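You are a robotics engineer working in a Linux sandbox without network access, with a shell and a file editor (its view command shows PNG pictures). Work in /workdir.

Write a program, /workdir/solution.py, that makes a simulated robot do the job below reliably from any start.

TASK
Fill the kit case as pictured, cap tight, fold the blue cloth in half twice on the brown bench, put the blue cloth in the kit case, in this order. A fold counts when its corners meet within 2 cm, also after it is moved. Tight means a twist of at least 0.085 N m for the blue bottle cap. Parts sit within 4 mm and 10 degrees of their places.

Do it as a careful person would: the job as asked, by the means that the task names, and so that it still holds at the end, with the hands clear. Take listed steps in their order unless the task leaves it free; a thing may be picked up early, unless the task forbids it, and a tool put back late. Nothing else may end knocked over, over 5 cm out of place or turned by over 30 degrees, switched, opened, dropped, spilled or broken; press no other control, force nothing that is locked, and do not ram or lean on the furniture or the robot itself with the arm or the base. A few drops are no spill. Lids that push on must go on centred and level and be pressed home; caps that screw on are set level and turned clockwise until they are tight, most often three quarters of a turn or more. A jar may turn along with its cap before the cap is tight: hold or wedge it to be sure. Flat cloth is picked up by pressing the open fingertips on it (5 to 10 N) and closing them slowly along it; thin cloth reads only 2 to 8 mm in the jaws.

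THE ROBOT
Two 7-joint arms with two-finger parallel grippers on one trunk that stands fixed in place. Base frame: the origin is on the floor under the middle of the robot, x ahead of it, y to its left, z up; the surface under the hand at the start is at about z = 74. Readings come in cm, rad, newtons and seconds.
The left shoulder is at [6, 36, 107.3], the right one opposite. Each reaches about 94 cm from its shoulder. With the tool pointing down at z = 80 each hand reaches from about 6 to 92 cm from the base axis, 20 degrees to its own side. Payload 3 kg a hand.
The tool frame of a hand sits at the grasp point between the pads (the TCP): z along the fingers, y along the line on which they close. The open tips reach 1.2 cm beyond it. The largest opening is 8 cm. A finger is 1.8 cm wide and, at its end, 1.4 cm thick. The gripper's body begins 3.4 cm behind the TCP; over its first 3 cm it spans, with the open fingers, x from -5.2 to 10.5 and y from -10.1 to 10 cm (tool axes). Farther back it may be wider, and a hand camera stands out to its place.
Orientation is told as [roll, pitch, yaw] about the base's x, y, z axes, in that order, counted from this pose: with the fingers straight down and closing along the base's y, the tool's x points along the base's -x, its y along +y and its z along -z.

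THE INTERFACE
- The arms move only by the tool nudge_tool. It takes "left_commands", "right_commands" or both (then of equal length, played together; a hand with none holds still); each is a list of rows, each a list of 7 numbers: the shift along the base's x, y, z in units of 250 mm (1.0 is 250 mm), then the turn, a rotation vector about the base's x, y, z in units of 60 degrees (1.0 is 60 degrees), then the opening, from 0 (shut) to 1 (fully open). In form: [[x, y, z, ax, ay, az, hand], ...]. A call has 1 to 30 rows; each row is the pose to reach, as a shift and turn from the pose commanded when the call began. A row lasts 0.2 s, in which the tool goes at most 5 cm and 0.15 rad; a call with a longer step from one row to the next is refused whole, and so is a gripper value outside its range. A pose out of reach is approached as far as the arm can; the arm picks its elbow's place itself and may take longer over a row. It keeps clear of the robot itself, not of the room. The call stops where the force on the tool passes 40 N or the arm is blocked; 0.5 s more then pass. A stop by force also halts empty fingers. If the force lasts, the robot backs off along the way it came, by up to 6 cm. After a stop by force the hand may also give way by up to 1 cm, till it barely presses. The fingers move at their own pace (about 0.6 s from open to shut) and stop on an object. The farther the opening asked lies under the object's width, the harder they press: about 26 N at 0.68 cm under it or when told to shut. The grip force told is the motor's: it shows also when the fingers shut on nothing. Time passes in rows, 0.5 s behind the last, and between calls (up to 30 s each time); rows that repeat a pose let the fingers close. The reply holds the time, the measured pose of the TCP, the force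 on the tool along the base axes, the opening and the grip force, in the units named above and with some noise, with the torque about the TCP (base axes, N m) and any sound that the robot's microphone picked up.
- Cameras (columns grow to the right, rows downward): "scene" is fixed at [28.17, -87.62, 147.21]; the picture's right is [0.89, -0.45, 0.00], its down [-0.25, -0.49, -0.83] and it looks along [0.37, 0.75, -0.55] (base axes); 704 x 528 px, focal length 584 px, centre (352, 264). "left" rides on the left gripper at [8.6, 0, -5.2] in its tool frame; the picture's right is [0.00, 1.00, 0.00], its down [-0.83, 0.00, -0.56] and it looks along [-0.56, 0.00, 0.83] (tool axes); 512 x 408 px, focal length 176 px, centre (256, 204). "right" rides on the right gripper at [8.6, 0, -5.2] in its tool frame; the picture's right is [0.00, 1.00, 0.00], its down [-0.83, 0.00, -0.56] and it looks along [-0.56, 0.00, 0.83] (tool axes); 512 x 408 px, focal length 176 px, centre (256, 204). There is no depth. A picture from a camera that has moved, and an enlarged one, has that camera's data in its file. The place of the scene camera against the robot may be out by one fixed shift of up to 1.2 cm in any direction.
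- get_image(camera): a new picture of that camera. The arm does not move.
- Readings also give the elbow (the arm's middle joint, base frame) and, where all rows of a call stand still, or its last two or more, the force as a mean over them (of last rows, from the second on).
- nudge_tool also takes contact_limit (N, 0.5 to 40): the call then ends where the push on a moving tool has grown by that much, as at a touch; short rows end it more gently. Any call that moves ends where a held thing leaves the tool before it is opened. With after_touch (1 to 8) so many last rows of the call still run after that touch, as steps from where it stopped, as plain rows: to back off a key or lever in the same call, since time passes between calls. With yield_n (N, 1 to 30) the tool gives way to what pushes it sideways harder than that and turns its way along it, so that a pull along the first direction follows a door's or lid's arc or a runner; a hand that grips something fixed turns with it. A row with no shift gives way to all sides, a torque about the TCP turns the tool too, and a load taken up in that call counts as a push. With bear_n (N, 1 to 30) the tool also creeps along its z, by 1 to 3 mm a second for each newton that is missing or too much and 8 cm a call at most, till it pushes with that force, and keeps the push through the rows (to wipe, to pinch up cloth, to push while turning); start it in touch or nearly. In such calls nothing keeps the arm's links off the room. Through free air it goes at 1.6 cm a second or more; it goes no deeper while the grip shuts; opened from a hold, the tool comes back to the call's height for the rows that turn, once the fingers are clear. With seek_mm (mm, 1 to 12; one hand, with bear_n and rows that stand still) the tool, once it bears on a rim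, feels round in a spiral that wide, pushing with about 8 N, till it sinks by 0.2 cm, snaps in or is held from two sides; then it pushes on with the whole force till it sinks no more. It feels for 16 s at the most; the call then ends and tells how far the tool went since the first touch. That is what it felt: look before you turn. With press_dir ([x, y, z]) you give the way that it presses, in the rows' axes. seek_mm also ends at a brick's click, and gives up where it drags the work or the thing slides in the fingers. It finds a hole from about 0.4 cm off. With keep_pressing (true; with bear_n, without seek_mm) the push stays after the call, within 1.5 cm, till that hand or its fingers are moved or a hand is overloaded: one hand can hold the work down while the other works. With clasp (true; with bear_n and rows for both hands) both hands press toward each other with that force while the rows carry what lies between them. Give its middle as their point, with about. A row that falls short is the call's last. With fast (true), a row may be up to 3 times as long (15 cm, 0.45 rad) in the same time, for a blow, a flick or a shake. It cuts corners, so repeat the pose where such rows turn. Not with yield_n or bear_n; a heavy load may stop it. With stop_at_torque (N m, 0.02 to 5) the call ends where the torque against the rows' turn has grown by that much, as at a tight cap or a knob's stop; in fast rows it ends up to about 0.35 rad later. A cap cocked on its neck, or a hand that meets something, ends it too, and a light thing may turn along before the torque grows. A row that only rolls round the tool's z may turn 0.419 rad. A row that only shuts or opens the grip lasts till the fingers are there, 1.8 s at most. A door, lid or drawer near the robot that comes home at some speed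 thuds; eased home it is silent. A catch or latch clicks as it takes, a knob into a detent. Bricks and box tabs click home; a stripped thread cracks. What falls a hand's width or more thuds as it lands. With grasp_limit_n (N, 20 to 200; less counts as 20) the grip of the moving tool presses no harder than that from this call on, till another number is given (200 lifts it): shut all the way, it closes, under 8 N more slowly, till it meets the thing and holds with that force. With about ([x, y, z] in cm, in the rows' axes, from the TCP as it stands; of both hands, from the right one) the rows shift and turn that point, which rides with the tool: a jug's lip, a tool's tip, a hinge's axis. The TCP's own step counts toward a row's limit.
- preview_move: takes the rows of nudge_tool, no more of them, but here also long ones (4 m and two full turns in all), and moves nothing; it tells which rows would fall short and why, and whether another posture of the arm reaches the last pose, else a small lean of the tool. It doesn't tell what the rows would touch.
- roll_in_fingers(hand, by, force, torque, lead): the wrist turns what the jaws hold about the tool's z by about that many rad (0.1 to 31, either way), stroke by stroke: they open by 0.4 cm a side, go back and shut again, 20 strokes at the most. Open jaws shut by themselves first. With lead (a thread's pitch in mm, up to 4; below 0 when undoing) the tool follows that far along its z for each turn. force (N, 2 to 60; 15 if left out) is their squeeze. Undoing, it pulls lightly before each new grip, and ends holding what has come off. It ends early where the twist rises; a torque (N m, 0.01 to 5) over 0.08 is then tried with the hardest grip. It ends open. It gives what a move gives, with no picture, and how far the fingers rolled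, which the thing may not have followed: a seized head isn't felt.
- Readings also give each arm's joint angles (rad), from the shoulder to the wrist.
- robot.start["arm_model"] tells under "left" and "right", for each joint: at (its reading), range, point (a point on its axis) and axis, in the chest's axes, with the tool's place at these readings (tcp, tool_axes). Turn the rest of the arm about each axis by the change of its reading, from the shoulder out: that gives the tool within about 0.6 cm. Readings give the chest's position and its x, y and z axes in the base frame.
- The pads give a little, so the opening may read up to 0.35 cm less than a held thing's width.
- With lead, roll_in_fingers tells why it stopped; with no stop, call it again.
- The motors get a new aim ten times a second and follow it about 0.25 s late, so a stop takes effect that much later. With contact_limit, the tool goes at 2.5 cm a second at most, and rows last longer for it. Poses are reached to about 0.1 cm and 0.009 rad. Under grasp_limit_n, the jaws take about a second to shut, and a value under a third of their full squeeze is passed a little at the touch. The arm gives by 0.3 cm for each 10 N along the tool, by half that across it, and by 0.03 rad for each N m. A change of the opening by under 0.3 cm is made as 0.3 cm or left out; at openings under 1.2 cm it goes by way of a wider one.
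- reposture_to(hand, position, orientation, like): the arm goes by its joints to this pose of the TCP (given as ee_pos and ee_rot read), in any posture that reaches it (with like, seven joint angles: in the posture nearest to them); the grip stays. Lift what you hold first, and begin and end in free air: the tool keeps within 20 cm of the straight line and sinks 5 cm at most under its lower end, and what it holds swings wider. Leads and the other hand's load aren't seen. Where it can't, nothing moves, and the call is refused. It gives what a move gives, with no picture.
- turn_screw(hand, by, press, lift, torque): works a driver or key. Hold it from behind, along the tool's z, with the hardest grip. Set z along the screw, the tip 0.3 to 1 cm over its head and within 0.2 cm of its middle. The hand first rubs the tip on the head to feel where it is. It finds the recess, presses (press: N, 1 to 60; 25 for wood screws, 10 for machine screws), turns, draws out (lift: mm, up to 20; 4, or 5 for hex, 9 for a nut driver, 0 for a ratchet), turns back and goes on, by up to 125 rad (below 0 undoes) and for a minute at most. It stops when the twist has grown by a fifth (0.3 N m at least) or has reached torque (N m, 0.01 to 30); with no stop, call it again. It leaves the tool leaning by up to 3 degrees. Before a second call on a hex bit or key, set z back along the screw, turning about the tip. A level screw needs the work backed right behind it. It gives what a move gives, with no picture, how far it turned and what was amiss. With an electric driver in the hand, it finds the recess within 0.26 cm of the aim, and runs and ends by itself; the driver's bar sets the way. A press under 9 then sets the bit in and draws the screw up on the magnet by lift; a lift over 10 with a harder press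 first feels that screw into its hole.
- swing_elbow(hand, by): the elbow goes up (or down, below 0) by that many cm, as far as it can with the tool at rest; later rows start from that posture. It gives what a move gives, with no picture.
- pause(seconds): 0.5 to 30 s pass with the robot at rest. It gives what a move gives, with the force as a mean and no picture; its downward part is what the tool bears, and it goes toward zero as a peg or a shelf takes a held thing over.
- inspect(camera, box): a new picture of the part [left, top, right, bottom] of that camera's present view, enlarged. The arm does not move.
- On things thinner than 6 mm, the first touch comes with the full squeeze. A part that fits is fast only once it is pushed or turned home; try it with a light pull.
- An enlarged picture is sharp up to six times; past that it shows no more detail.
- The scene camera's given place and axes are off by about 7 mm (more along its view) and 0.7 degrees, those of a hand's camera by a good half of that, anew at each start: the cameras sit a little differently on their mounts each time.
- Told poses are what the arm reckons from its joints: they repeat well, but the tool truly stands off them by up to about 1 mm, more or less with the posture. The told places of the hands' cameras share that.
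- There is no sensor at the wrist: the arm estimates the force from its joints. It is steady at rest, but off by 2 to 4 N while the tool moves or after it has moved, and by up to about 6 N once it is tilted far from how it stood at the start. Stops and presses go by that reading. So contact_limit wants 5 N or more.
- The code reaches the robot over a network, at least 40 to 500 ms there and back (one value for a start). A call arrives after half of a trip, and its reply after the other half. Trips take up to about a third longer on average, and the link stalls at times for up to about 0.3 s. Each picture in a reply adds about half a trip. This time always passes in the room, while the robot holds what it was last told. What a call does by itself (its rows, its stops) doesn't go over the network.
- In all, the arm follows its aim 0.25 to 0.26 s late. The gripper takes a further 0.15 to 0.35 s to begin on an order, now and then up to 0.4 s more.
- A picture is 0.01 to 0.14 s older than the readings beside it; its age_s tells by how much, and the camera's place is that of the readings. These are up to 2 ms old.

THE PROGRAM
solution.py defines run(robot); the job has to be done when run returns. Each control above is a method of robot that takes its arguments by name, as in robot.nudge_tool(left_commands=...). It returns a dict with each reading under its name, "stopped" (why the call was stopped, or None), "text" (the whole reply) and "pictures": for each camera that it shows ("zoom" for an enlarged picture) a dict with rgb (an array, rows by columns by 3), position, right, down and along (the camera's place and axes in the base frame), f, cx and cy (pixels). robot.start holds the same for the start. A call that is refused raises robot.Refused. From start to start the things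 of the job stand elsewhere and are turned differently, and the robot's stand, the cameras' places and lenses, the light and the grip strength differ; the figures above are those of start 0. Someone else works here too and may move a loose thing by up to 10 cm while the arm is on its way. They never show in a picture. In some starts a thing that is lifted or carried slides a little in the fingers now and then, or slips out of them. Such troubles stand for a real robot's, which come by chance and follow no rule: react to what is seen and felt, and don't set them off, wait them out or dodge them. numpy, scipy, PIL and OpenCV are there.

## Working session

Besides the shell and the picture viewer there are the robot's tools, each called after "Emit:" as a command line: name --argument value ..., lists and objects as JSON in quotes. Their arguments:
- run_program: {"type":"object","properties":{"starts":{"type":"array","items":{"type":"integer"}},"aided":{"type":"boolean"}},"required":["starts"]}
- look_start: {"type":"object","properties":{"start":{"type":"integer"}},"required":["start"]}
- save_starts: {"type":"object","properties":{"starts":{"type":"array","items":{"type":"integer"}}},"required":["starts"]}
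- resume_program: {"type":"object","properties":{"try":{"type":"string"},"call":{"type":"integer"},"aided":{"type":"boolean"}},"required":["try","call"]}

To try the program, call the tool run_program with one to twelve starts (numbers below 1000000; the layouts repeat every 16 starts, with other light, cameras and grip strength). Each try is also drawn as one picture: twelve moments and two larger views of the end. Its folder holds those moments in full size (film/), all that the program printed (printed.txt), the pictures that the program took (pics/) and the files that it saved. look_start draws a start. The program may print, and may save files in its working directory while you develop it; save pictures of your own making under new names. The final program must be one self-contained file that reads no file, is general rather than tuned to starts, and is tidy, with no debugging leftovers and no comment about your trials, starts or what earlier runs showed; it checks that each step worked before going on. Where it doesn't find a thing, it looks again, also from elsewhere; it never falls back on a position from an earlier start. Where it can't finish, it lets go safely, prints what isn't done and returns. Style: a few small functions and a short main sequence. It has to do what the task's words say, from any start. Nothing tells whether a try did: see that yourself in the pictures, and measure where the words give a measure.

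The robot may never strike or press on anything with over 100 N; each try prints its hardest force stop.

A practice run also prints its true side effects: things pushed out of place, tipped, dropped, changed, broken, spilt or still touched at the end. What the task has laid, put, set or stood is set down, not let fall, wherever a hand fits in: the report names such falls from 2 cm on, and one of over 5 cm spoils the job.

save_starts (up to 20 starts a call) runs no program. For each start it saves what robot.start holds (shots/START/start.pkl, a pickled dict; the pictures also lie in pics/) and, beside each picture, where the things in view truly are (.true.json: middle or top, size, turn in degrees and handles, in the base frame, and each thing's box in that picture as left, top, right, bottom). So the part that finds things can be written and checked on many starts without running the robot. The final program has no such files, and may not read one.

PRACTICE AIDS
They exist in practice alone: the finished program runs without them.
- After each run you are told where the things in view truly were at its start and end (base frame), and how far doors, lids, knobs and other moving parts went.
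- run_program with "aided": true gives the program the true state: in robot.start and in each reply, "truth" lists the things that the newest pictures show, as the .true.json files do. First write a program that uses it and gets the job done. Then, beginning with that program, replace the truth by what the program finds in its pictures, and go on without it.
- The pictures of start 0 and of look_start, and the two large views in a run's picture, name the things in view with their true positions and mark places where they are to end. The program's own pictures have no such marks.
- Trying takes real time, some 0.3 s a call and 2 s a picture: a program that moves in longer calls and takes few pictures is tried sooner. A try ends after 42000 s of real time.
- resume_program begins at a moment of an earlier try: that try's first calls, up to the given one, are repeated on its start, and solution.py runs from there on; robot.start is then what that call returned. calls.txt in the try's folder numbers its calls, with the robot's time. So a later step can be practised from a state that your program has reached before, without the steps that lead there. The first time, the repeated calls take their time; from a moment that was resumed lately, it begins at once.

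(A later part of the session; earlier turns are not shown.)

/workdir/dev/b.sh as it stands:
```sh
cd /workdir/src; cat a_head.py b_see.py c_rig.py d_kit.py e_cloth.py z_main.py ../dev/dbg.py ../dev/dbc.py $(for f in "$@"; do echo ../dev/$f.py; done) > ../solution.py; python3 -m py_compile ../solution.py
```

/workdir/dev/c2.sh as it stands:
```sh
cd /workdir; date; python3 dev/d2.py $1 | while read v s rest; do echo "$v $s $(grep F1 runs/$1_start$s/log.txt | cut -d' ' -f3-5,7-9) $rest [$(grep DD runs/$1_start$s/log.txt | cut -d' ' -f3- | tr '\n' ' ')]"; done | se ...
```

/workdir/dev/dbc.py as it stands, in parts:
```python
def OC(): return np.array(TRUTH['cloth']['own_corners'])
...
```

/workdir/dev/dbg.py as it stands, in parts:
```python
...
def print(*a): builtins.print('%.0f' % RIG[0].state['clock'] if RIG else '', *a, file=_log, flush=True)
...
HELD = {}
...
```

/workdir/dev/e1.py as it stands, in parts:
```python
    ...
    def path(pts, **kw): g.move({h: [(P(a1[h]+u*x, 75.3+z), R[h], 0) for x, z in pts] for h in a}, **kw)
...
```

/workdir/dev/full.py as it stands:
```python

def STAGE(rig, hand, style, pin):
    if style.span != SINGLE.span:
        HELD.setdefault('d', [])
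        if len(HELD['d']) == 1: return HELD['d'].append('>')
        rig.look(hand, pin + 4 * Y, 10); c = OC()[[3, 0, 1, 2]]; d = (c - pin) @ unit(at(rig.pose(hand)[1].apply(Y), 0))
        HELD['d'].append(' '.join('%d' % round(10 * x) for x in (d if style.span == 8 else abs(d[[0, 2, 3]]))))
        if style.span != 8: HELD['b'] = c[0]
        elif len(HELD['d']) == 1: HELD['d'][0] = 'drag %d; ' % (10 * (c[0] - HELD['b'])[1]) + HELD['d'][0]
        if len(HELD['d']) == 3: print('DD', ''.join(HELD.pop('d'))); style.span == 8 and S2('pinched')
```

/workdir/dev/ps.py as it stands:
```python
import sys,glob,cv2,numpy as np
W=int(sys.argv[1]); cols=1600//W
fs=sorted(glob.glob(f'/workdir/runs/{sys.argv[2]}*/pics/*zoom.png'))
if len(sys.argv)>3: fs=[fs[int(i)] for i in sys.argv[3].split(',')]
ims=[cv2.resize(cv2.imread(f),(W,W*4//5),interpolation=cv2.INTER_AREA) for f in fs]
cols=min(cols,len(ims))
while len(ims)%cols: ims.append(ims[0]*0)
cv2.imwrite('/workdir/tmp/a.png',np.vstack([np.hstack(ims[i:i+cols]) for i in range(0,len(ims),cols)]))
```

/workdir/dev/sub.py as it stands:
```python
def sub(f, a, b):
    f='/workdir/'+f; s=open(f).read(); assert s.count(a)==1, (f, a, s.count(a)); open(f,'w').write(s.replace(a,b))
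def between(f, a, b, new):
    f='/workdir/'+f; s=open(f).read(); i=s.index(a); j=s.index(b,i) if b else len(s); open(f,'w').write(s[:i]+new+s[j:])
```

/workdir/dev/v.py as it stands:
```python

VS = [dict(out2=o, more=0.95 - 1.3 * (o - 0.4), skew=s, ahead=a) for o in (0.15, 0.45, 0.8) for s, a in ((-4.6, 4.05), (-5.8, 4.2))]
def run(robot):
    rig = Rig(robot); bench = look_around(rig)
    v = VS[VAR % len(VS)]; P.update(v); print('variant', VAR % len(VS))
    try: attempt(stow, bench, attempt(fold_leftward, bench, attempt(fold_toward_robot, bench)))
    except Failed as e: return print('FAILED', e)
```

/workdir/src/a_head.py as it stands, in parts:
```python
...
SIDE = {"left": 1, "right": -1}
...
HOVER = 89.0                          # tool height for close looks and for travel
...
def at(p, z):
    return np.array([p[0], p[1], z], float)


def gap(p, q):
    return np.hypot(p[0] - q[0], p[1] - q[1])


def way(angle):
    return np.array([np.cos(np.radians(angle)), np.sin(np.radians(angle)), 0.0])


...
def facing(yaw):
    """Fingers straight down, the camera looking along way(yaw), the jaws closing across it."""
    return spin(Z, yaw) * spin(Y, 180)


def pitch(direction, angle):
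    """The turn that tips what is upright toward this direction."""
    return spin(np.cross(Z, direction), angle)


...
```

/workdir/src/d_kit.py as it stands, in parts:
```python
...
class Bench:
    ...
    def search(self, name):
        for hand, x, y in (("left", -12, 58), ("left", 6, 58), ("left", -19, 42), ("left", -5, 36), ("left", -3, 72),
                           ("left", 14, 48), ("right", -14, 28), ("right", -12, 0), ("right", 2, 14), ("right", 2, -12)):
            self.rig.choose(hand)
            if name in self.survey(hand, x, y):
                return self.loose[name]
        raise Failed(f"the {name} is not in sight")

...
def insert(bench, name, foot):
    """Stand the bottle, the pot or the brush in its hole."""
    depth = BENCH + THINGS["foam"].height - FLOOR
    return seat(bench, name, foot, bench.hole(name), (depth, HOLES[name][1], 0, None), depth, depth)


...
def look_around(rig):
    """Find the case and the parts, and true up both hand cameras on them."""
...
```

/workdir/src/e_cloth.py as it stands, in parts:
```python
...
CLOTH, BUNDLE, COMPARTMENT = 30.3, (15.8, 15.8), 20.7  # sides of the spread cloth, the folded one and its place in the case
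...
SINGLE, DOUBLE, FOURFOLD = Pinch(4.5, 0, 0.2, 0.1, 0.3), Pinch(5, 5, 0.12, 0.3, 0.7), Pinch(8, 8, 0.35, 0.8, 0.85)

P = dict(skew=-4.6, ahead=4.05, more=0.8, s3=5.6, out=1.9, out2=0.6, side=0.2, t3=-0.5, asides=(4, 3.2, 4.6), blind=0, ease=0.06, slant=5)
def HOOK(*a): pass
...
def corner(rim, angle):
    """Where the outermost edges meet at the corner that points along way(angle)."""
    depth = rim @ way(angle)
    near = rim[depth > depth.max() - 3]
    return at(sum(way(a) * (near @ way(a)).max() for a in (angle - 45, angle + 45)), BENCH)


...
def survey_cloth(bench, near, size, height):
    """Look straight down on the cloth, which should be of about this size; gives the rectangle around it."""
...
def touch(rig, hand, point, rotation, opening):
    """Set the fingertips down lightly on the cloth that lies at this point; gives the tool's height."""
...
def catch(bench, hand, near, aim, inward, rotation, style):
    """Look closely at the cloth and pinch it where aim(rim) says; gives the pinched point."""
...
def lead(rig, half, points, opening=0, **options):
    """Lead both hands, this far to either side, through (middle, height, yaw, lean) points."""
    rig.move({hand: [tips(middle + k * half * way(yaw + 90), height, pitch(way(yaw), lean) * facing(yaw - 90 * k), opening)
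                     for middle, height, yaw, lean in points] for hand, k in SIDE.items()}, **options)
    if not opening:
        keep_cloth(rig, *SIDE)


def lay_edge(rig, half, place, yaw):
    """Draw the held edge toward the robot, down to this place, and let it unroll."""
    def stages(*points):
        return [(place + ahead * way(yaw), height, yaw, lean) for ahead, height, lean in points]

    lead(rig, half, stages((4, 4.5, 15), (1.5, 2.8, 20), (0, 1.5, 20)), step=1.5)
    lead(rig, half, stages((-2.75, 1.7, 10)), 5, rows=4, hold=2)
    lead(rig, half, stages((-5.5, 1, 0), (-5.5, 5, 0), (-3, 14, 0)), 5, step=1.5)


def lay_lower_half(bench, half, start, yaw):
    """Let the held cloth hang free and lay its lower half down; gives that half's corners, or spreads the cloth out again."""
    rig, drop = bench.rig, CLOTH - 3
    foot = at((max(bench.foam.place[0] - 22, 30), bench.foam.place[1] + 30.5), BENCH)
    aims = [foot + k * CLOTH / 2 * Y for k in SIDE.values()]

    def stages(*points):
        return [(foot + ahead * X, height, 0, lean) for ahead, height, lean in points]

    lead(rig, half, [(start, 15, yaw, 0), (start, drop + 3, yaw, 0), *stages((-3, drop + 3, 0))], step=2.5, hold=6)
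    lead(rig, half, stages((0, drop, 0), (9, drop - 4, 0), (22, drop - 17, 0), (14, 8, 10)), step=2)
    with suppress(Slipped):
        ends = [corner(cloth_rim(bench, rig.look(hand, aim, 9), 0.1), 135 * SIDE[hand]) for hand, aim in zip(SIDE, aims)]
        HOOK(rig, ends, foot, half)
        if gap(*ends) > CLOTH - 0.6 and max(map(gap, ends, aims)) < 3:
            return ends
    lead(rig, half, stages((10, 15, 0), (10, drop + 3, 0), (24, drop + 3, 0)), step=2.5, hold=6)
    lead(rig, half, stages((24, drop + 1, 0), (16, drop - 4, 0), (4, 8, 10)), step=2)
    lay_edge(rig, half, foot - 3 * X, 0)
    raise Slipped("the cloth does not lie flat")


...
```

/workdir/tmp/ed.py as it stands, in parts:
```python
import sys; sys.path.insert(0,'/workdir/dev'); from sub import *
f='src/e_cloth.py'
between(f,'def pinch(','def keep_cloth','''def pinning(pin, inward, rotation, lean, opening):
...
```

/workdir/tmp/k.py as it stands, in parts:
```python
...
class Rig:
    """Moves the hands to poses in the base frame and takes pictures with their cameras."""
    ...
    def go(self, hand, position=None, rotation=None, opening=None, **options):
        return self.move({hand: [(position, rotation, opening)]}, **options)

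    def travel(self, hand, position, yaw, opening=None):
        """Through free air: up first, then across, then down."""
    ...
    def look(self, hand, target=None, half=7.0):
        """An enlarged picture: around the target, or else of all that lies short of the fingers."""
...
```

```bash
cd /workdir; python3 dev/ps.py 400 180 -8,-6,-4,-2,-7,-5,-3,-1; tail -16 runs/180_*/calls.txt | tr '\n' ';'
```

```text
57 128.7 s nudge_tool;58 134.3 s nudge_tool;59 134.7 s inspect;60 135.4 s inspect;61 138.4 s nudge_tool;62 138.9 s inspect;63 139.6 s inspect;64 142.0 s nudge_tool;65 142.4 s inspect;66 143.1 s inspect;67 144.9 s nudge_tool;68 145.3 s inspect;69 146.0 s inspect;70 149.2 s nudge_tool;71 149.7 s inspect;72 150.4 s inspect;
```

View /workdir/tmp/a.png

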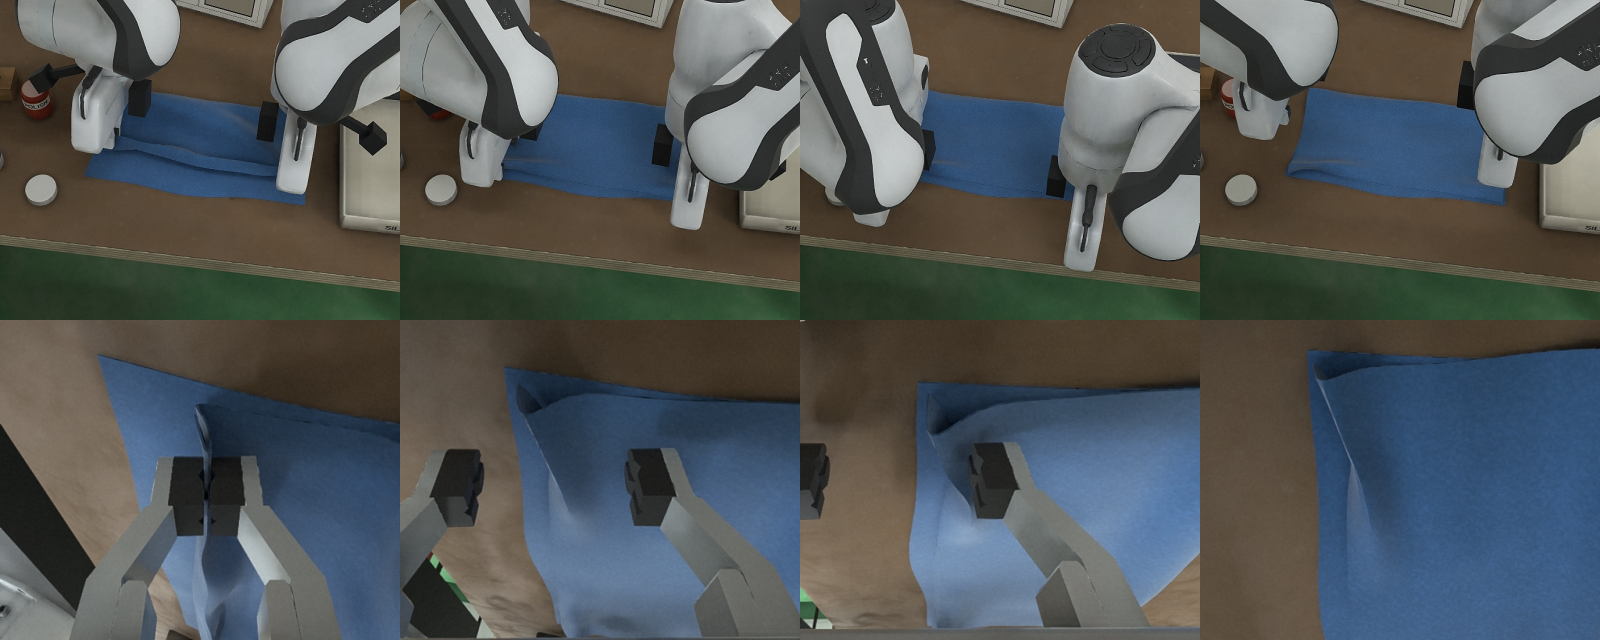

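```bash
cd /workdir; cat > dev/k2.py <<'E'

# height, lean, rows, inner finger advance, height after, brush height
VS = [(1.5, 20, 4, .25, 1.7, 1), (2.5, 20, 1, .25, 2.7, 1), (3.5, 20, 1, .25, 3.7, 1), (2, 30, 1, .25, 2.2, 1), (3.5, 38, 1, .25, 3.7, 1), (1.5, 20, 4, .25, 1.7, 0), (2.5, 30, 1, 1.5, 3, 0), (1.5, 20, 4, .25, 0.5, 0.4)]
def run(robot):
    rig = Rig(robot); bench = look_around(rig); mm = lambda a: ' '.join('%d' % round(10 * x) for x in a)
    near = bench.foam.place + (-8, 30, 0); home = None
    for n in range(len(VS)):
        h, lean, rows, adv, h2, brush = V = VS[(n + 2 * VAR) % len(VS)]
        cloth = survey_cloth(bench, near, (CLOTH, CLOTH), 0.1)
        if n:
            for k in (1, -1):
                point = cloth.middle + 11 * way(cloth.yaw) + 9 * k * way(cloth.yaw + 90)
                rig.travel("right", at(point, HOVER), cloth.yaw)
                rig.go("right", at(point + 4 * X, touch(rig, "right", point, facing(cloth.yaw), 8) - 0.1), step=0.5, contact_limit=20)
            cloth = survey_cloth(bench, cloth.middle + 3 * X, (CLOTH, CLOTH), 0.1)
        c = OC(); before = [30.35 - gap(c[0], c[3]), 30.35 - gap(c[1], c[2])]
        u, v, pins = way(cloth.yaw), way(cloth.yaw + 90), []
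        for hand, k in reversed(SIDE.items()):
            def aim(rim): return corner(rim, cloth.yaw + 135 * k) - 0.5 * u - 2.5 * k * v
            pins.append(catch(bench, hand, aim(cloth.rim), aim, u, pitch(u, -0.4) * facing(cloth.yaw - 90 * k), SINGLE))
        half = gap(*pins) / 2; home = sum(pins) / 2 + 3 * X if home is None else home
        def st(*pts): return [(home + a * X, z, 0, l) for a, z, l in pts]
        lead(rig, half, [(sum(pins) / 2, 3, cloth.yaw, 0)], step=2.5)
        lead(rig, half, st((5, 10, 0), (4, h + 3, 15), (1.5, h + 1.3, lean), (0, h, lean)), step=1.5)
        lead(rig, half, st((-2.5 - adv, h2, lean - 10 if rows > 1 else lean - 7)), 5, rows=rows, hold=4)
        if brush: lead(rig, half, st((-2.75, min(h2, 1.7), 10), (-5.5, brush, 0)), 5, step=1.5)
        lead(rig, half, st((-5.5 if brush else -3, 5, 0), (-3, 14, 0)), 5, step=1.5)
        rig.look('right'); c = OC(); near = c.mean(0)
        print('TRIAL', V, 'before', mm(before), 'arch', mm([30.35 - gap(c[0], c[3]), 30.35 - gap(c[1], c[2])]), 'x', mm(c[:2, 0] - home[0]), 'w', mm([30.25 - gap(c[0], c[1])]))
E
sh dev/b.sh k2 && echo ok
```

```text
ok
```

Emit:
run_program --starts '[10,16,42,48]' --aided true

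```text
start 10: the program ran to its end; ended at 858 s after 337 calls; force stops 0; side effects: none; picture: runs/181_start10/film.png
truly, at the start (base frame, cm): silver dip bottle middle [39.0, 36.8, 77.6], turned -144.0 degrees; red polish pot middle [48.9, 32.5, 76.1], turned -74.0 degrees; round brush middle [51.5, 39.3, 79.2], turned 96.0 degrees; blue bottle cap middle [42.9, 53.5, 74.8], turned 52.0 degrees; white pot lid middle [35.7, 28.7, 74.5], turned -115.0 degrees; blue cloth middle [53.0, 6.7, 74.0], its own corners [[36.9, 22.0, 74.1], [37.7, -8.2, 74.1], [68.1, -8.0, 74.1], [67.3, 22.2, 74.1]], 100% lying open; brown bench top [64.0, 8.0, 74.0], turned -90.0 degrees; kit case top [46.0, -22.0, 74.4], turned -90.0 degrees; brush block middle [51.5, 39.3, 75.2], turned -84.0 degrees; kit case middle [49.0, -22.0, 75.5], turned -90.0 degrees
truly, at the end (base frame, cm): silver dip bottle middle [39.0, 36.8, 77.6], turned -144.0 degrees; red polish pot middle [48.9, 32.5, 76.1], turned -74.0 degrees; round brush middle [51.5, 39.3, 79.2], turned 96.0 degrees; blue bottle cap middle [42.9, 53.5, 74.8], turned 52.0 degrees; white pot lid middle [35.7, 28.7, 74.5], turned -115.0 degrees; blue cloth middle [47.9, 6.2, 74.1], its own corners [[33.8, 21.4, 74.3], [34.5, -8.2, 74.5], [63.2, -7.9, 74.1], [60.9, 22.2, 74.1]], 97% lying open; brown bench top [64.0, 8.0, 74.0], turned -90.0 degrees; kit case top [46.0, -22.0, 74.4], turned -90.0 degrees; kit case middle [49.0, -22.0, 75.5], turned -90.0 degrees; brush block middle [51.5, 39.3, 75.2], turned -84.0 degrees

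start 16: the program ran to its end; ended at 724 s after 340 calls; force stops 0; side effects: none; picture: runs/181_start16/film.png
truly, at the start (base frame, cm): silver dip bottle middle [71.6, 45.4, 77.6], turned 162.0 degrees; red polish pot middle [42.6, 40.7, 76.1], turned 57.0 degrees; round brush middle [70.7, 36.8, 79.2], turned 89.0 degrees; blue bottle cap middle [42.3, 31.1, 74.8], turned 29.0 degrees; white pot lid middle [52.6, 33.1, 74.5], turned 79.0 degrees; blue cloth middle [51.8, 6.5, 74.0], its own corners [[35.5, 21.6, 74.1], [36.8, -8.7, 74.1], [67.1, -8.0, 74.1], [65.9, 22.2, 74.1]], 100% lying open; brown bench top [64.0, 8.0, 74.0], turned -90.0 degrees; kit case top [46.0, -22.0, 74.4], turned -90.0 degrees; care kit leaflet middle [84.4, -3.9, 87.3], turned -85.0 degrees; kit case middle [49.0, -22.0, 75.5], turned -90.0 degrees; brush block middle [70.7, 36.8, 75.2], turned -91.0 degrees
truly, at the end (base frame, cm): silver dip bottle middle [71.6, 45.4, 77.6], turned 162.0 degrees; red polish pot middle [42.6, 40.7, 76.1], turned 57.0 degrees; round brush middle [70.7, 36.8, 79.2], turned 89.0 degrees; blue bottle cap middle [42.3, 31.1, 74.8], turned 29.0 degrees; white pot lid middle [52.6, 33.1, 74.5], turned 79.0 degrees; blue cloth middle [47.5, 6.1, 74.1], its own corners [[32.2, 20.8, 74.5], [33.1, -8.6, 74.1], [62.6, -8.5, 74.1], [61.3, 21.7, 74.1]], 100% lying open; brown bench top [64.0, 8.0, 74.0], turned -90.0 degrees; kit case top [46.0, -22.0, 74.4], turned -90.0 degrees; kit case middle [49.0, -22.0, 75.5], turned -90.0 degrees; brush block middle [70.7, 36.8, 75.2], turned -91.0 degrees

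start 42: the program ran to its end; ended at 793 s after 340 calls; force stops 0; side effects: none; picture: runs/181_start42/film.png
truly, at the start (base frame, cm): silver dip bottle middle [39.0, 36.7, 77.6], turned -144.0 degrees; red polish pot middle [48.9, 32.5, 76.1], turned -74.0 degrees; round brush middle [51.5, 39.3, 79.2], turned 96.0 degrees; blue bottle cap middle [42.9, 53.5, 74.8], turned 52.0 degrees; white pot lid middle [35.7, 28.6, 74.5], turned -115.0 degrees; blue cloth middle [53.0, 6.7, 74.0], its own corners [[36.9, 22.0, 74.1], [37.7, -8.2, 74.1], [68.1, -8.0, 74.1], [67.3, 22.2, 74.1]], 100% lying open; brown bench top [64.0, 8.0, 74.0], turned -90.0 degrees; kit case top [46.0, -22.0, 74.4], turned -90.0 degrees; brush block middle [51.5, 39.3, 75.2], turned -84.0 degrees; kit case middle [49.0, -22.0, 75.5], turned -90.0 degrees; care kit leaflet middle [82.1, 19.5, 87.3], turned -103.0 degrees
truly, at the end (base frame, cm): silver dip bottle middle [39.0, 36.7, 77.6], turned -144.0 degrees; red polish pot middle [48.9, 32.5, 76.1], turned -74.0 degrees; round brush middle [51.5, 39.3, 79.2], turned 96.0 degrees; blue bottle cap middle [42.9, 53.5, 74.8], turned 52.0 degrees; white pot lid middle [35.7, 28.6, 74.5], turned -115.0 degrees; blue cloth middle [49.2, 6.5, 74.1], its own corners [[34.1, 21.6, 74.5], [34.4, -7.9, 74.1], [63.9, -8.4, 74.1], [63.6, 21.8, 74.1]], 100% lying open; brown bench top [64.0, 8.0, 74.0], turned -90.0 degrees; kit case top [46.0, -22.0, 74.4], turned -90.0 degrees; kit case middle [49.0, -22.0, 75.5], turned -90.0 degrees; brush block middle [51.5, 39.3, 75.2], turned -84.0 degrees

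start 48: the program ran to its end; ended at 797 s after 332 calls; force stops 0; side effects: none; picture: runs/181_start48/film.png
truly, at the start (base frame, cm): silver dip bottle middle [71.6, 45.4, 77.6], turned 162.0 degrees; red polish pot middle [42.6, 40.7, 76.1], turned 57.0 degrees; round brush middle [70.7, 36.8, 79.2], turned 89.0 degrees; blue bottle cap middle [42.3, 31.1, 74.8], turned 29.0 degrees; white pot lid middle [52.6, 33.1, 74.5], turned 79.0 degrees; blue cloth middle [51.8, 6.5, 74.0], its own corners [[35.5, 21.6, 74.1], [36.8, -8.7, 74.1], [67.1, -8.0, 74.1], [65.9, 22.2, 74.1]], 100% lying open; brown bench top [64.0, 8.0, 74.0], turned -90.0 degrees; kit case top [46.0, -22.0, 74.4], turned -90.0 degrees; care kit leaflet middle [84.4, -3.9, 87.3], turned -85.0 degrees; brush block middle [70.7, 36.8, 75.2], turned -91.0 degrees; kit case middle [49.0, -22.0, 75.5], turned -90.0 degrees
truly, at the end (base frame, cm): silver dip bottle middle [71.6, 45.4, 77.6], turned 162.0 degrees; red polish pot middle [42.6, 40.7, 76.1], turned 57.0 degrees; round brush middle [70.7, 36.8, 79.2], turned 89.0 degrees; blue bottle cap middle [42.3, 31.1, 74.8], turned 29.0 degrees; white pot lid middle [52.6, 33.1, 74.5], turned 79.0 degrees; blue cloth middle [49.1, 5.3, 74.1], its own corners [[35.6, 21.5, 74.1], [34.8, -8.2, 74.8], [63.3, -10.1, 74.1], [63.5, 20.1, 74.1]], 97% lying open; brown bench top [64.0, 8.0, 74.0], turned -90.0 degrees; kit case top [46.0, -22.0, 74.4], turned -90.0 degrees; kit case middle [49.0, -22.0, 75.5], turned -90.0 degrees; brush block middle [70.7, 36.8, 75.2], turned -91.0 degrees
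```

```bash
cd /workdir; grep -h TRIAL runs/181_*/log.txt | cut -d' ' -f3- | sort; grep -h STOP runs/181_*/log.txt | cut -c1-100; tail -qn1 runs/181_*/printed.txt
```

```text
(1.5, 20, 4, 0.25, 0.5, 0.4) before 4 7 arch 56 36 x -42 -46 w 5
(1.5, 20, 4, 0.25, 0.5, 0.4) before 7 9 arch 23 11 x -58 -54 w 9
(1.5, 20, 4, 0.25, 0.5, 0.4) before 9 10 arch 32 16 x -55 -48 w 6
(1.5, 20, 4, 0.25, 0.5, 0.4) before 9 9 arch 23 15 x -61 -52 w 7
(1.5, 20, 4, 0.25, 1.7, 0) before 4 7 arch 14 19 x -51 -28 w 9
(1.5, 20, 4, 0.25, 1.7, 0) before 6 10 arch 24 18 x -26 -34 w 5
(1.5, 20, 4, 0.25, 1.7, 0) before 6 7 arch 15 16 x -34 -36 w 8
(1.5, 20, 4, 0.25, 1.7, 0) before 7 8 arch 15 7 x -44 -28 w 10
(1.5, 20, 4, 0.25, 1.7, 1) before -1 -1 arch 17 25 x -58 -42 w 12
(1.5, 20, 4, 0.25, 1.7, 1) before 10 11 arch 58 23 x -31 -34 w 14
(1.5, 20, 4, 0.25, 1.7, 1) before 11 8 arch 63 6 x -22 -42 w 4
(1.5, 20, 4, 0.25, 1.7, 1) before 6 11 arch 14 7 x -47 -33 w 12
(2, 30, 1, 0.25, 2.2, 1) before 5 6 arch 8 7 x -56 -45 w 8
(2, 30, 1, 0.25, 2.2, 1) before 5 9 arch 8 8 x -47 -43 w 8
(2, 30, 1, 0.25, 2.2, 1) before 7 9 arch 8 9 x -56 -52 w 7
(2, 30, 1, 0.25, 2.2, 1) before 8 9 arch 8 8 x -52 -49 w 7
(2.5, 20, 1, 0.25, 2.7, 1) before 15 10 arch 12 8 x -59 -50 w 8
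(2.5, 20, 1, 0.25, 2.7, 1) before 3 7 arch 6 8 x -60 -51 w 6
(2.5, 20, 1, 0.25, 2.7, 1) before 7 10 arch 11 8 x -47 -41 w 9
(2.5, 20, 1, 0.25, 2.7, 1) before 7 12 arch 4 12 x -62 -49 w 5
(2.5, 30, 1, 1.5, 3, 0) before -1 0 arch 4 8 x -76 -68 w 9
(2.5, 30, 1, 1.5, 3, 0) before 6 9 arch 8 8 x -69 -68 w 7
(2.5, 30, 1, 1.5, 3, 0) before 7 10 arch 17 10 x -69 -49 w 15
(2.5, 30, 1, 1.5, 3, 0) before 8 12 arch 11 9 x -65 -52 w 9
(3.5, 20, 1, 0.25, 3.7, 1) before -1 0 arch 7 7 x -71 -55 w 7
(3.5, 20, 1, 0.25, 3.7, 1) before 3 9 arch 13 8 x -53 -51 w 11
(3.5, 20, 1, 0.25, 3.7, 1) before 7 8 arch 10 12 x -58 -53 w 8
(3.5, 20, 1, 0.25, 3.7, 1) before 8 7 arch 9 12 x -56 -48 w 6
(3.5, 38, 1, 0.25, 3.7, 1) before -1 -1 arch 5 6 x -70 -60 w 6
(3.5, 38, 1, 0.25, 3.7, 1) before 4 8 arch 14 7 x -55 -41 w 13
(3.5, 38, 1, 0.25, 3.7, 1) before 5 10 arch 7 8 x -45 -63 w 7
(3.5, 38, 1, 0.25, 3.7, 1) before 6 10 arch 7 9 x -56 -53 w 3
```

```bash
cd /workdir; grep -c '  shut' runs/181_*/log.txt | tr '\n' ' '; python3 - <<'E'
import sys; sys.path.insert(0,'dev')
from sub import *
f='src/e_cloth.py'
between(f,"    lead(rig, half, stages((4, 4.5, 15)","def lay_lower",'''    h, lean = P['rel']
    lead(rig, half, stages((6, h + 2.8, 15), (3, h + 0.6, lean), (0, h, lean)), step=1.5, hold=2)
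    lead(rig, half, stages((0, h, lean)), 5, hold=4)
    lead(rig, half, stages((0, 1.7, 10), (-2.75, 1, 0), (-2.75, 5, 0), (-1, 14, 0)), 5, step=1.5)


''')
sub(f,"skew=-4.6, ahead=4.05,","skew=-3.4, ahead=2.2, rel=(2.2, 23),")
between('dev/v.py',"VS = ","def run","VS = [dict(rel=r) for r in ((2.2, 23), (2.2, 30), (3, 30))]\n")
sub('dev/full.py',"if style.span != SINGLE.span:","if style.span == 8:")
sub('dev/full.py',"""        if style.span != 8: HELD['b'] = c[0]
        elif len(HELD['d']) == 1: HELD['d'][0] = 'drag %d; ' % (10 * (c[0] - HELD['b'])[1]) + HELD['d'][0]
""","")
E
sh dev/b.sh u v full && echo ok
```

```text
runs/181_start10/log.txt:16 runs/181_start16/log.txt:16 runs/181_start42/log.txt:16 runs/181_start48/log.txt:16 ok
```

Emit:
run_program --starts '[1,10,12,20,28,29,32,36,45]' --aided true

```text
start 1: the program ran to its end; ended at 297 s after 128 calls; force stops 0; side effects: none; picture: runs/182_start1/film.png
truly, at the start (base frame, cm): silver dip bottle middle [55.4, 30.1, 77.6], turned 78.0 degrees; red polish pot middle [65.5, 22.0, 76.1], turned 85.0 degrees; round brush middle [71.9, 18.4, 79.2], turned 70.0 degrees; blue bottle cap middle [52.2, 22.5, 74.8], turned 43.0 degrees; white pot lid middle [76.3, 31.2, 74.5], turned -166.0 degrees; blue cloth middle [60.6, -1.2, 74.0], its own corners [[44.3, 13.9, 74.1], [45.5, -16.3, 74.1], [75.9, -15.7, 74.1], [74.7, 14.5, 74.1]], 100% lying open; brown bench top [79.0, -2.0, 74.0], turned -90.0 degrees; kit case top [61.0, -32.0, 74.4], turned -90.0 degrees; kit case middle [64.0, -32.0, 75.5], turned -90.0 degrees; brush block middle [71.9, 18.4, 75.2], turned -110.0 degrees
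truly, at the end (base frame, cm): silver dip bottle middle [55.4, 30.1, 77.6], turned 78.0 degrees; red polish pot middle [65.5, 22.0, 76.1], turned 85.0 degrees; round brush middle [71.9, 18.4, 79.2], turned 70.0 degrees; blue bottle cap middle [52.2, 22.5, 74.8], turned 43.0 degrees; white pot lid middle [76.3, 31.2, 74.5], turned -166.0 degrees; blue cloth middle [60.4, -33.4, 75.0], its own corners [[51.9, -26.8, 74.5], [52.8, -26.8, 75.8], [54.1, -27.7, 74.9], [53.6, -26.5, 74.5]], 26% lying open; brown bench top [79.0, -2.0, 74.0], turned -90.0 degrees; kit case top [61.0, -32.0, 74.4], turned -90.0 degrees; kit case middle [64.0, -32.0, 75.5], turned -90.0 degrees

start 10: the program ran to its end; ended at 276 s after 112 calls; force stops 0; side effects: none; picture: runs/182_start10/film.png
truly, at the start (base frame, cm): silver dip bottle middle [39.0, 36.8, 77.6], turned -144.0 degrees; red polish pot middle [48.9, 32.5, 76.1], turned -74.0 degrees; round brush middle [51.5, 39.3, 79.2], turned 96.0 degrees; blue bottle cap middle [42.9, 53.5, 74.8], turned 52.0 degrees; white pot lid middle [35.7, 28.7, 74.5], turned -115.0 degrees; blue cloth middle [53.0, 6.7, 74.0], its own corners [[36.9, 22.0, 74.1], [37.7, -8.2, 74.1], [68.1, -8.0, 74.1], [67.3, 22.2, 74.1]], 100% lying open; brown bench top [64.0, 8.0, 74.0], turned -90.0 degrees; kit case top [46.0, -22.0, 74.4], turned -90.0 degrees; brush block middle [51.5, 39.3, 75.2], turned -84.0 degrees; kit case middle [49.0, -22.0, 75.5], turned -90.0 degrees
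truly, at the end (base frame, cm): silver dip bottle middle [39.0, 36.8, 77.6], turned -144.0 degrees; red polish pot middle [48.9, 32.5, 76.1], turned -74.0 degrees; round brush middle [51.5, 39.3, 79.2], turned 96.0 degrees; blue bottle cap middle [42.9, 53.5, 74.8], turned 52.0 degrees; white pot lid middle [35.7, 28.7, 74.5], turned -115.0 degrees; blue cloth middle [45.5, -23.8, 75.0], its own corners [[36.8, -17.1, 74.5], [37.6, -17.1, 75.5], [39.3, -18.1, 75.2], [38.5, -16.8, 74.5]], 25% lying open; brown bench top [64.0, 8.0, 74.0], turned -90.0 degrees; kit case top [46.0, -22.0, 74.4], turned -90.0 degrees; kit case middle [49.0, -22.0, 75.5], turned -90.0 degrees; brush block middle [51.5, 39.3, 75.2], turned -84.0 degrees

start 12: the program ran to its end; ended at 299 s after 123 calls; force stops 0; side effects: none; picture: runs/182_start12/film.png
truly, at the start (base frame, cm): silver dip bottle middle [64.6, 27.9, 77.6], turned -18.0 degrees; red polish pot middle [48.7, 21.5, 76.1], turned 161.0 degrees; round brush middle [70.7, 20.5, 79.2], turned 67.0 degrees; blue bottle cap middle [58.5, 32.6, 74.8], turned -101.0 degrees; white pot lid middle [44.9, 28.4, 74.5], turned -148.0 degrees; blue cloth middle [49.7, -7.0, 74.0], its own corners [[31.3, 5.4, 74.1], [37.2, -24.3, 74.1], [67.1, -18.9, 74.1], [61.2, 10.8, 74.1]], 100% lying open; brown bench top [64.0, -7.0, 74.0], turned -90.0 degrees; kit case top [46.0, -37.0, 74.4], turned -90.0 degrees; brush block middle [70.7, 20.5, 75.2], turned -113.0 degrees; care kit leaflet middle [84.4, -12.3, 87.3], turned -87.0 degrees; kit case middle [49.0, -37.0, 75.5], turned -90.0 degrees
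truly, at the end (base frame, cm): silver dip bottle middle [64.6, 27.9, 77.6], turned -18.0 degrees; red polish pot middle [48.7, 21.5, 76.1], turned 161.0 degrees; round brush middle [70.7, 20.5, 79.2], turned 67.0 degrees; blue bottle cap middle [58.5, 32.6, 74.8], turned -101.0 degrees; white pot lid middle [44.9, 28.4, 74.5], turned -148.0 degrees; blue cloth middle [45.2, -38.3, 74.8], its own corners [[36.6, -31.9, 74.5], [37.1, -31.9, 75.6], [38.0, -32.2, 75.3], [38.1, -31.8, 74.5]], 26% lying open; brown bench top [64.0, -7.0, 74.0], turned -90.0 degrees; kit case top [46.0, -37.0, 74.4], turned -90.0 degrees; kit case middle [49.0, -37.0, 75.5], turned -90.0 degrees; care kit leaflet middle [84.4, -12.3, 87.3], turned -87.0 degrees

start 20: the program ran to its end; ended at 250 s after 127 calls; force stops 0; side effects: none; picture: runs/182_start20/film.png
truly, at the start (base frame, cm): silver dip bottle middle [42.5, 38.1, 77.6], turned -62.0 degrees; red polish pot middle [51.6, 26.2, 76.1], turned -141.0 degrees; round brush middle [58.8, 34.0, 79.2], turned 97.0 degrees; blue bottle cap middle [57.8, 26.9, 74.8], turned -94.0 degrees; white pot lid middle [41.2, 30.7, 74.5], turned 141.0 degrees; blue cloth middle [49.1, 2.2, 74.0], its own corners [[33.4, 17.9, 74.1], [33.5, -12.4, 74.1], [63.8, -12.9, 74.1], [63.8, 17.4, 74.1]], 100% lying open; brown bench top [64.0, 3.0, 74.0], turned -90.0 degrees; kit case top [46.0, -27.0, 74.4], turned -90.0 degrees; brush block middle [58.8, 34.0, 75.2], turned -83.0 degrees; kit case middle [49.0, -27.0, 75.5], turned -90.0 degrees
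truly, at the end (base frame, cm): silver dip bottle middle [42.5, 38.1, 77.6], turned -62.0 degrees; red polish pot middle [51.6, 26.2, 76.1], turned -141.0 degrees; round brush middle [58.8, 34.0, 79.2], turned 97.0 degrees; blue bottle cap middle [57.8, 26.9, 74.8], turned -94.0 degrees; white pot lid middle [41.2, 30.7, 74.5], turned 141.0 degrees; blue cloth middle [45.1, -28.2, 74.8], its own corners [[36.7, -21.9, 74.6], [37.3, -21.6, 75.5], [37.9, -22.0, 75.3], [38.2, -21.7, 74.5]], 26% lying open; brown bench top [64.0, 3.0, 74.0], turned -90.0 degrees; kit case top [46.0, -27.0, 74.4], turned -90.0 degrees; kit case middle [49.0, -27.0, 75.5], turned -90.0 degrees; brush block middle [58.8, 34.0, 75.2], turned -83.0 degrees

start 28: the program ran to its end; ended at 234 s after 109 calls; force stops 0; side effects: none; picture: runs/182_start28/film.png
truly, at the start (base frame, cm): silver dip bottle middle [64.6, 27.8, 77.6], turned -18.0 degrees; red polish pot middle [48.7, 21.5, 76.1], turned 161.0 degrees; round brush middle [70.7, 20.5, 79.2], turned 67.0 degrees; blue bottle cap middle [58.5, 32.6, 74.8], turned -101.0 degrees; white pot lid middle [44.9, 28.4, 74.5], turned -148.0 degrees; blue cloth middle [49.7, -7.0, 74.0], its own corners [[31.3, 5.4, 74.1], [37.2, -24.3, 74.1], [67.1, -18.9, 74.1], [61.2, 10.8, 74.1]], 100% lying open; brown bench top [64.0, -7.0, 74.0], turned -90.0 degrees; kit case top [46.0, -37.0, 74.4], turned -90.0 degrees; care kit leaflet middle [84.4, -12.4, 87.3], turned -87.0 degrees; kit case middle [49.0, -37.0, 75.5], turned -90.0 degrees; brush block middle [70.7, 20.5, 75.2], turned -113.0 degrees
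truly, at the end (base frame, cm): silver dip bottle middle [64.6, 27.8, 77.6], turned -18.0 degrees; red polish pot middle [48.7, 21.5, 76.1], turned 161.0 degrees; round brush middle [70.7, 20.5, 79.2], turned 67.0 degrees; blue bottle cap middle [58.5, 32.6, 74.8], turned -101.0 degrees; white pot lid middle [44.9, 28.4, 74.5], turned -148.0 degrees; blue cloth middle [45.2, -39.1, 75.0], its own corners [[36.6, -32.6, 74.5], [37.0, -32.8, 75.4], [38.3, -33.9, 74.8], [38.5, -32.4, 74.5]], 25% lying open; brown bench top [64.0, -7.0, 74.0], turned -90.0 degrees; kit case top [46.0, -37.0, 74.4], turned -90.0 degrees; kit case middle [49.0, -37.0, 75.5], turned -90.0 degrees

start 29: the program ran to its end; ended at 222 s after 107 calls; force stops 0; side effects: none; picture: runs/182_start29/film.png
truly, at the start (base frame, cm): silver dip bottle middle [49.0, 33.4, 77.6], turned 43.0 degrees; red polish pot middle [53.9, 23.8, 76.1], turned -135.0 degrees; round brush middle [63.9, 19.2, 79.2], turned 95.0 degrees; blue bottle cap middle [47.2, 21.2, 74.8], turned 39.0 degrees; white pot lid middle [64.5, 34.8, 74.5], turned 169.0 degrees; blue cloth middle [57.0, -3.2, 74.0], its own corners [[39.2, 10.2, 74.1], [43.6, -19.8, 74.1], [73.7, -16.0, 74.1], [69.4, 13.9, 74.1]], 100% lying open; brown bench top [69.0, -2.0, 74.0], turned -90.0 degrees; kit case top [51.0, -32.0, 74.4], turned -90.0 degrees; kit case middle [54.0, -32.0, 75.5], turned -90.0 degrees; brush block middle [63.9, 19.2, 75.2], turned -85.0 degrees; care kit leaflet middle [88.5, 1.6, 87.3], turned -79.0 degrees
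truly, at the end (base frame, cm): silver dip bottle middle [49.0, 33.4, 77.6], turned 43.0 degrees; red polish pot middle [53.9, 23.8, 76.1], turned -135.0 degrees; round brush middle [63.9, 19.2, 79.2], turned 95.0 degrees; blue bottle cap middle [47.2, 21.2, 74.8], turned 39.0 degrees; white pot lid middle [64.5, 34.8, 74.5], turned 169.0 degrees; blue cloth middle [50.1, -33.2, 75.0], its own corners [[41.5, -26.5, 74.5], [42.2, -26.6, 75.6], [43.4, -27.8, 74.8], [43.3, -26.5, 74.5]], 24% lying open; brown bench top [69.0, -2.0, 74.0], turned -90.0 degrees; kit case top [51.0, -32.0, 74.4], turned -90.0 degrees; kit case middle [54.0, -32.0, 75.5], turned -90.0 degrees

start 32: the program ran to its end; ended at 290 s after 137 calls; force stops 0; side effects: none; picture: runs/182_start32/film.png
truly, at the start (base frame, cm): silver dip bottle middle [71.6, 45.4, 77.6], turned 162.0 degrees; red polish pot middle [42.6, 40.7, 76.1], turned 57.0 degrees; round brush middle [70.7, 36.8, 79.2], turned 89.0 degrees; blue bottle cap middle [42.3, 31.1, 74.8], turned 29.0 degrees; white pot lid middle [52.6, 33.1, 74.5], turned 79.0 degrees; blue cloth middle [51.8, 6.5, 74.0], its own corners [[35.5, 21.6, 74.1], [36.8, -8.7, 74.1], [67.1, -8.0, 74.1], [65.9, 22.2, 74.1]], 100% lying open; brown bench top [64.0, 8.0, 74.0], turned -90.0 degrees; kit case top [46.0, -22.0, 74.4], turned -90.0 degrees; brush block middle [70.7, 36.8, 75.2], turned -91.0 degrees; kit case middle [49.0, -22.0, 75.5], turned -90.0 degrees
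truly, at the end (base frame, cm): silver dip bottle middle [71.6, 45.4, 77.6], turned 162.0 degrees; red polish pot middle [42.6, 40.7, 76.1], turned 57.0 degrees; round brush middle [70.7, 36.8, 79.2], turned 89.0 degrees; blue bottle cap middle [42.3, 31.1, 74.8], turned 29.0 degrees; white pot lid middle [52.6, 33.1, 74.5], turned 79.0 degrees; blue cloth middle [45.0, -24.6, 74.9], its own corners [[36.9, -17.1, 74.5], [37.5, -17.3, 75.6], [37.8, -18.9, 75.5], [39.2, -17.1, 74.5]], 27% lying open; brown bench top [64.0, 8.0, 74.0], turned -90.0 degrees; kit case top [46.0, -22.0, 74.4], turned -90.0 degrees; kit case middle [49.0, -22.0, 75.5], turned -90.0 degrees; care kit leaflet middle [84.4, -3.9, 87.3], turned -85.0 degrees; brush block middle [70.7, 36.8, 75.2], turned -91.0 degrees

start 36: the program ran to its end; ended at 277 s after 138 calls; force stops 0; side effects: none; picture: runs/182_start36/film.png
truly, at the start (base frame, cm): silver dip bottle middle [42.5, 38.1, 77.6], turned -62.0 degrees; red polish pot middle [51.6, 26.2, 76.1], turned -141.0 degrees; round brush middle [58.8, 34.0, 79.2], turned 97.0 degrees; blue bottle cap middle [57.8, 27.0, 74.8], turned -94.0 degrees; white pot lid middle [41.2, 30.8, 74.5], turned 141.0 degrees; blue cloth middle [49.1, 2.2, 74.0], its own corners [[33.4, 17.9, 74.1], [33.5, -12.3, 74.1], [63.8, -12.9, 74.1], [63.8, 17.4, 74.1]], 100% lying open; brown bench top [64.0, 3.0, 74.0], turned -90.0 degrees; kit case top [46.0, -27.0, 74.4], turned -90.0 degrees; brush block middle [58.8, 34.0, 75.2], turned -83.0 degrees; kit case middle [49.0, -27.0, 75.5], turned -90.0 degrees; care kit leaflet middle [85.4, 14.3, 87.3], turned -95.0 degrees
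truly, at the end (base frame, cm): silver dip bottle middle [42.5, 38.1, 77.6], turned -62.0 degrees; red polish pot middle [51.6, 26.2, 76.1], turned -141.0 degrees; round brush middle [58.8, 34.0, 79.2], turned 97.0 degrees; blue bottle cap middle [57.8, 27.0, 74.8], turned -94.0 degrees; white pot lid middle [41.2, 30.8, 74.5], turned 141.0 degrees; blue cloth middle [45.4, -28.6, 74.9], its own corners [[37.3, -21.9, 74.5], [37.7, -20.8, 75.5], [38.7, -21.4, 74.9], [40.3, -21.5, 74.5]], 27% lying open; brown bench top [64.0, 3.0, 74.0], turned -90.0 degrees; kit case top [46.0, -27.0, 74.4], turned -90.0 degrees; kit case middle [49.0, -27.0, 75.5], turned -90.0 degrees; brush block middle [58.8, 34.0, 75.2], turned -83.0 degrees

start 45: the program ran to its end; ended at 292 s after 135 calls; force stops 0; side effects: none; picture: runs/182_start45/film.png
truly, at the start (base frame, cm): silver dip bottle middle [49.0, 33.4, 77.6], turned 43.0 degrees; red polish pot middle [53.9, 23.8, 76.1], turned -135.0 degrees; round brush middle [63.9, 19.2, 79.2], turned 95.0 degrees; blue bottle cap middle [47.2, 21.2, 74.8], turned 39.0 degrees; white pot lid middle [64.5, 34.8, 74.5], turned 169.0 degrees; blue cloth middle [57.0, -3.2, 74.0], its own corners [[39.2, 10.2, 74.1], [43.6, -19.8, 74.1], [73.7, -16.0, 74.1], [69.4, 13.9, 74.1]], 100% lying open; brown bench top [69.0, -2.0, 74.0], turned -90.0 degrees; kit case top [51.0, -32.0, 74.4], turned -90.0 degrees; brush block middle [63.9, 19.2, 75.2], turned -85.0 degrees; kit case middle [54.0, -32.0, 75.5], turned -90.0 degrees; care kit leaflet middle [88.5, 1.6, 87.3], turned -79.0 degrees
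truly, at the end (base frame, cm): silver dip bottle middle [49.0, 33.4, 77.6], turned 43.0 degrees; red polish pot middle [53.9, 23.8, 76.1], turned -135.0 degrees; round brush middle [63.9, 19.2, 79.2], turned 95.0 degrees; blue bottle cap middle [47.2, 21.2, 74.8], turned 39.0 degrees; white pot lid middle [64.5, 34.8, 74.5], turned 169.0 degrees; blue cloth middle [50.2, -34.5, 74.9], its own corners [[41.5, -27.7, 74.5], [42.2, -27.9, 75.7], [43.1, -28.8, 75.2], [44.0, -27.6, 74.5]], 27% lying open; brown bench top [69.0, -2.0, 74.0], turned -90.0 degrees; kit case top [51.0, -32.0, 74.4], turned -90.0 degrees; kit case middle [54.0, -32.0, 75.5], turned -90.0 degrees
```

```bash
cd /workdir; sh dev/c2.sh 182; cat > dev/f1p.py <<'E'
import glob,cv2,numpy as np,re,sys
ims=[]
for d in sorted(glob.glob(f'/workdir/runs/{sys.argv[1]}_*')):
    L=open(d+'/log.txt').read(); m=re.search(r'^(\d+) f1err',L,re.M)
    if not m: continue
    t=int(m.group(1)); calls=[float(l.split()[1]) for l in open(d+'/calls.txt') if l.split()[-1]=='inspect']
    n=np.argmin(abs(np.array(calls)-t))+1
    fs=[f for f in sorted(glob.glob(d+'/pics/*.png'),key=lambda f:int(f.split('/')[-1].split('_')[0])) if '/000_' not in f]
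    im=cv2.resize(cv2.imread(fs[n-1]),(520,416))[120:290,100:420].copy(); cv2.putText(im,d[14:],(3,14),0,.5,(0,255,255),1); ims.append(im)
while len(ims)%4: ims.append(ims[0]*0)
cv2.imwrite('/workdir/tmp/a.png',np.vstack([np.hstack(ims[i:i+4]) for i in range(0,len(ims),4)]))
E
python3 dev/f1p.py 182
```

```text
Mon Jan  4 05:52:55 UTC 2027
0 1 L -14 -2 R -12 7 B -18 -14 -4|0 -3 -9 =1.9 C -17 -8 5|-3 -3 -12 =2.4 t1.3/.10=.38 t0.4/.22=.53 s0.2 [93 93 90 85>102 102 100 91 ]
0 10 L -13 -2 R -11 5 B -18 -13 -1|2 0 -6 =2.0 C -17 -9 8|-3 -3 -13 =2.8 t1.5/.13=.34 t0.5/.26=.5 s0.2 [92 95 93 86>100 103 102 92 ]
0 12 L -18 -2 R -8 3 B -21 -20 -14|0 1 -9 =2.2 C -16 -11 -8|-1 -2 -18 =2.1 t1.4/.11=.34 t0.8/.24=.38 s1.6 .6 .6 > -15 -10 -2|0 0 -5 =1.6 > -15 -10 -2|-1 -1 -5 =1.6 > -15 -10 -1|-1 -1 -4 =1.6 [91 91 92 82>99 100 101 86 ]
1 20 L -21 -5 R -7 2 B -23 -25 -18|-2 3 -7 =2.7 C -15 -10 -9|-3 -2 -19 =2.3 t1.3/.09=.57 t0.8/.25=.52 s1.7 .8 .8 > -15 -9 -5|-2 2 -5 =1.5 > -15 -9 -5|-2 1 -5 =1.5 > -15 -9 -3|-2 1 -3 =1.5 [87 86 91 82>98 96 101 86 ]
1 28 L -21 -4 R -7 2 B -23 -28 -18|-2 -7 -11 =3.1 C -19 -15 -2|-2 -4 -15 =2.2 t1.5/.15=.46 t0.8/.18=.46 s0.2 [93 93 89 84>104 103 101 90 ]
1 29 L -21 -2 R -10 2 B -22 -25 -14|0 1 -4 =2.7 C -18 -11 1|0 -1 -13 =2.3 t1.3/.16=.37 t0.6/.27=.37 s0.2 [89 90 91 86>98 98 101 85 ]
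2 32 L -25 -5 R -13 4 B -28 -26 -13|-2 -3 -12 =2.9 C -23 -16 -7|-3 -4 -19 =2.4 t1.1/.15=.46 t0.6/.24=.61 s1.7 1.4 1.7 > -24 -17 -11|-3 -4 -18 =2.4 > -24 -18 -15|-2 -4 -21 =2.8 > -23 -17 -14|0 -2 -18 =2.5 [93 92 91 82>103 103 102 86 ]
2 36 L -32 -8 R -7 -1 B -34 -36 -25|-5 2 -8 =3.7 C -30 -28 -18|-8 3 -9 =3.1 t1.4/.14=.38 t0.5/.28=.61 s1.4 1.0 .9 > -30 -27 -18|-5 7 -3 =3.0 > -30 -26 -17|-4 7 0 =3.0 > -30 -26 -16|-4 7 1 =3.0 [88 86 93 82>95 93 101 88 ]
2 45 L -27 -5 R -18 8 B -29 -26 -9|-1 -5 -8 =3.0 C -25 -18 -6|-2 -4 -18 =2.5 t1.2/.09=.58 t0.8/.19=.67 s1.7 1.3 1.2 > -25 -18 -9|-2 -3 -14 =2.5 > -24 -18 -9|-2 -3 -12 =2.4 > -25 -18 -9|-1 -3 -12 =2.5 [94 95 90 86>103 104 100 86 ]
.23.23 .21.22 .23.23 .21.23 .22.22 .22.22 .23.23 .2.23 .26.22 
```

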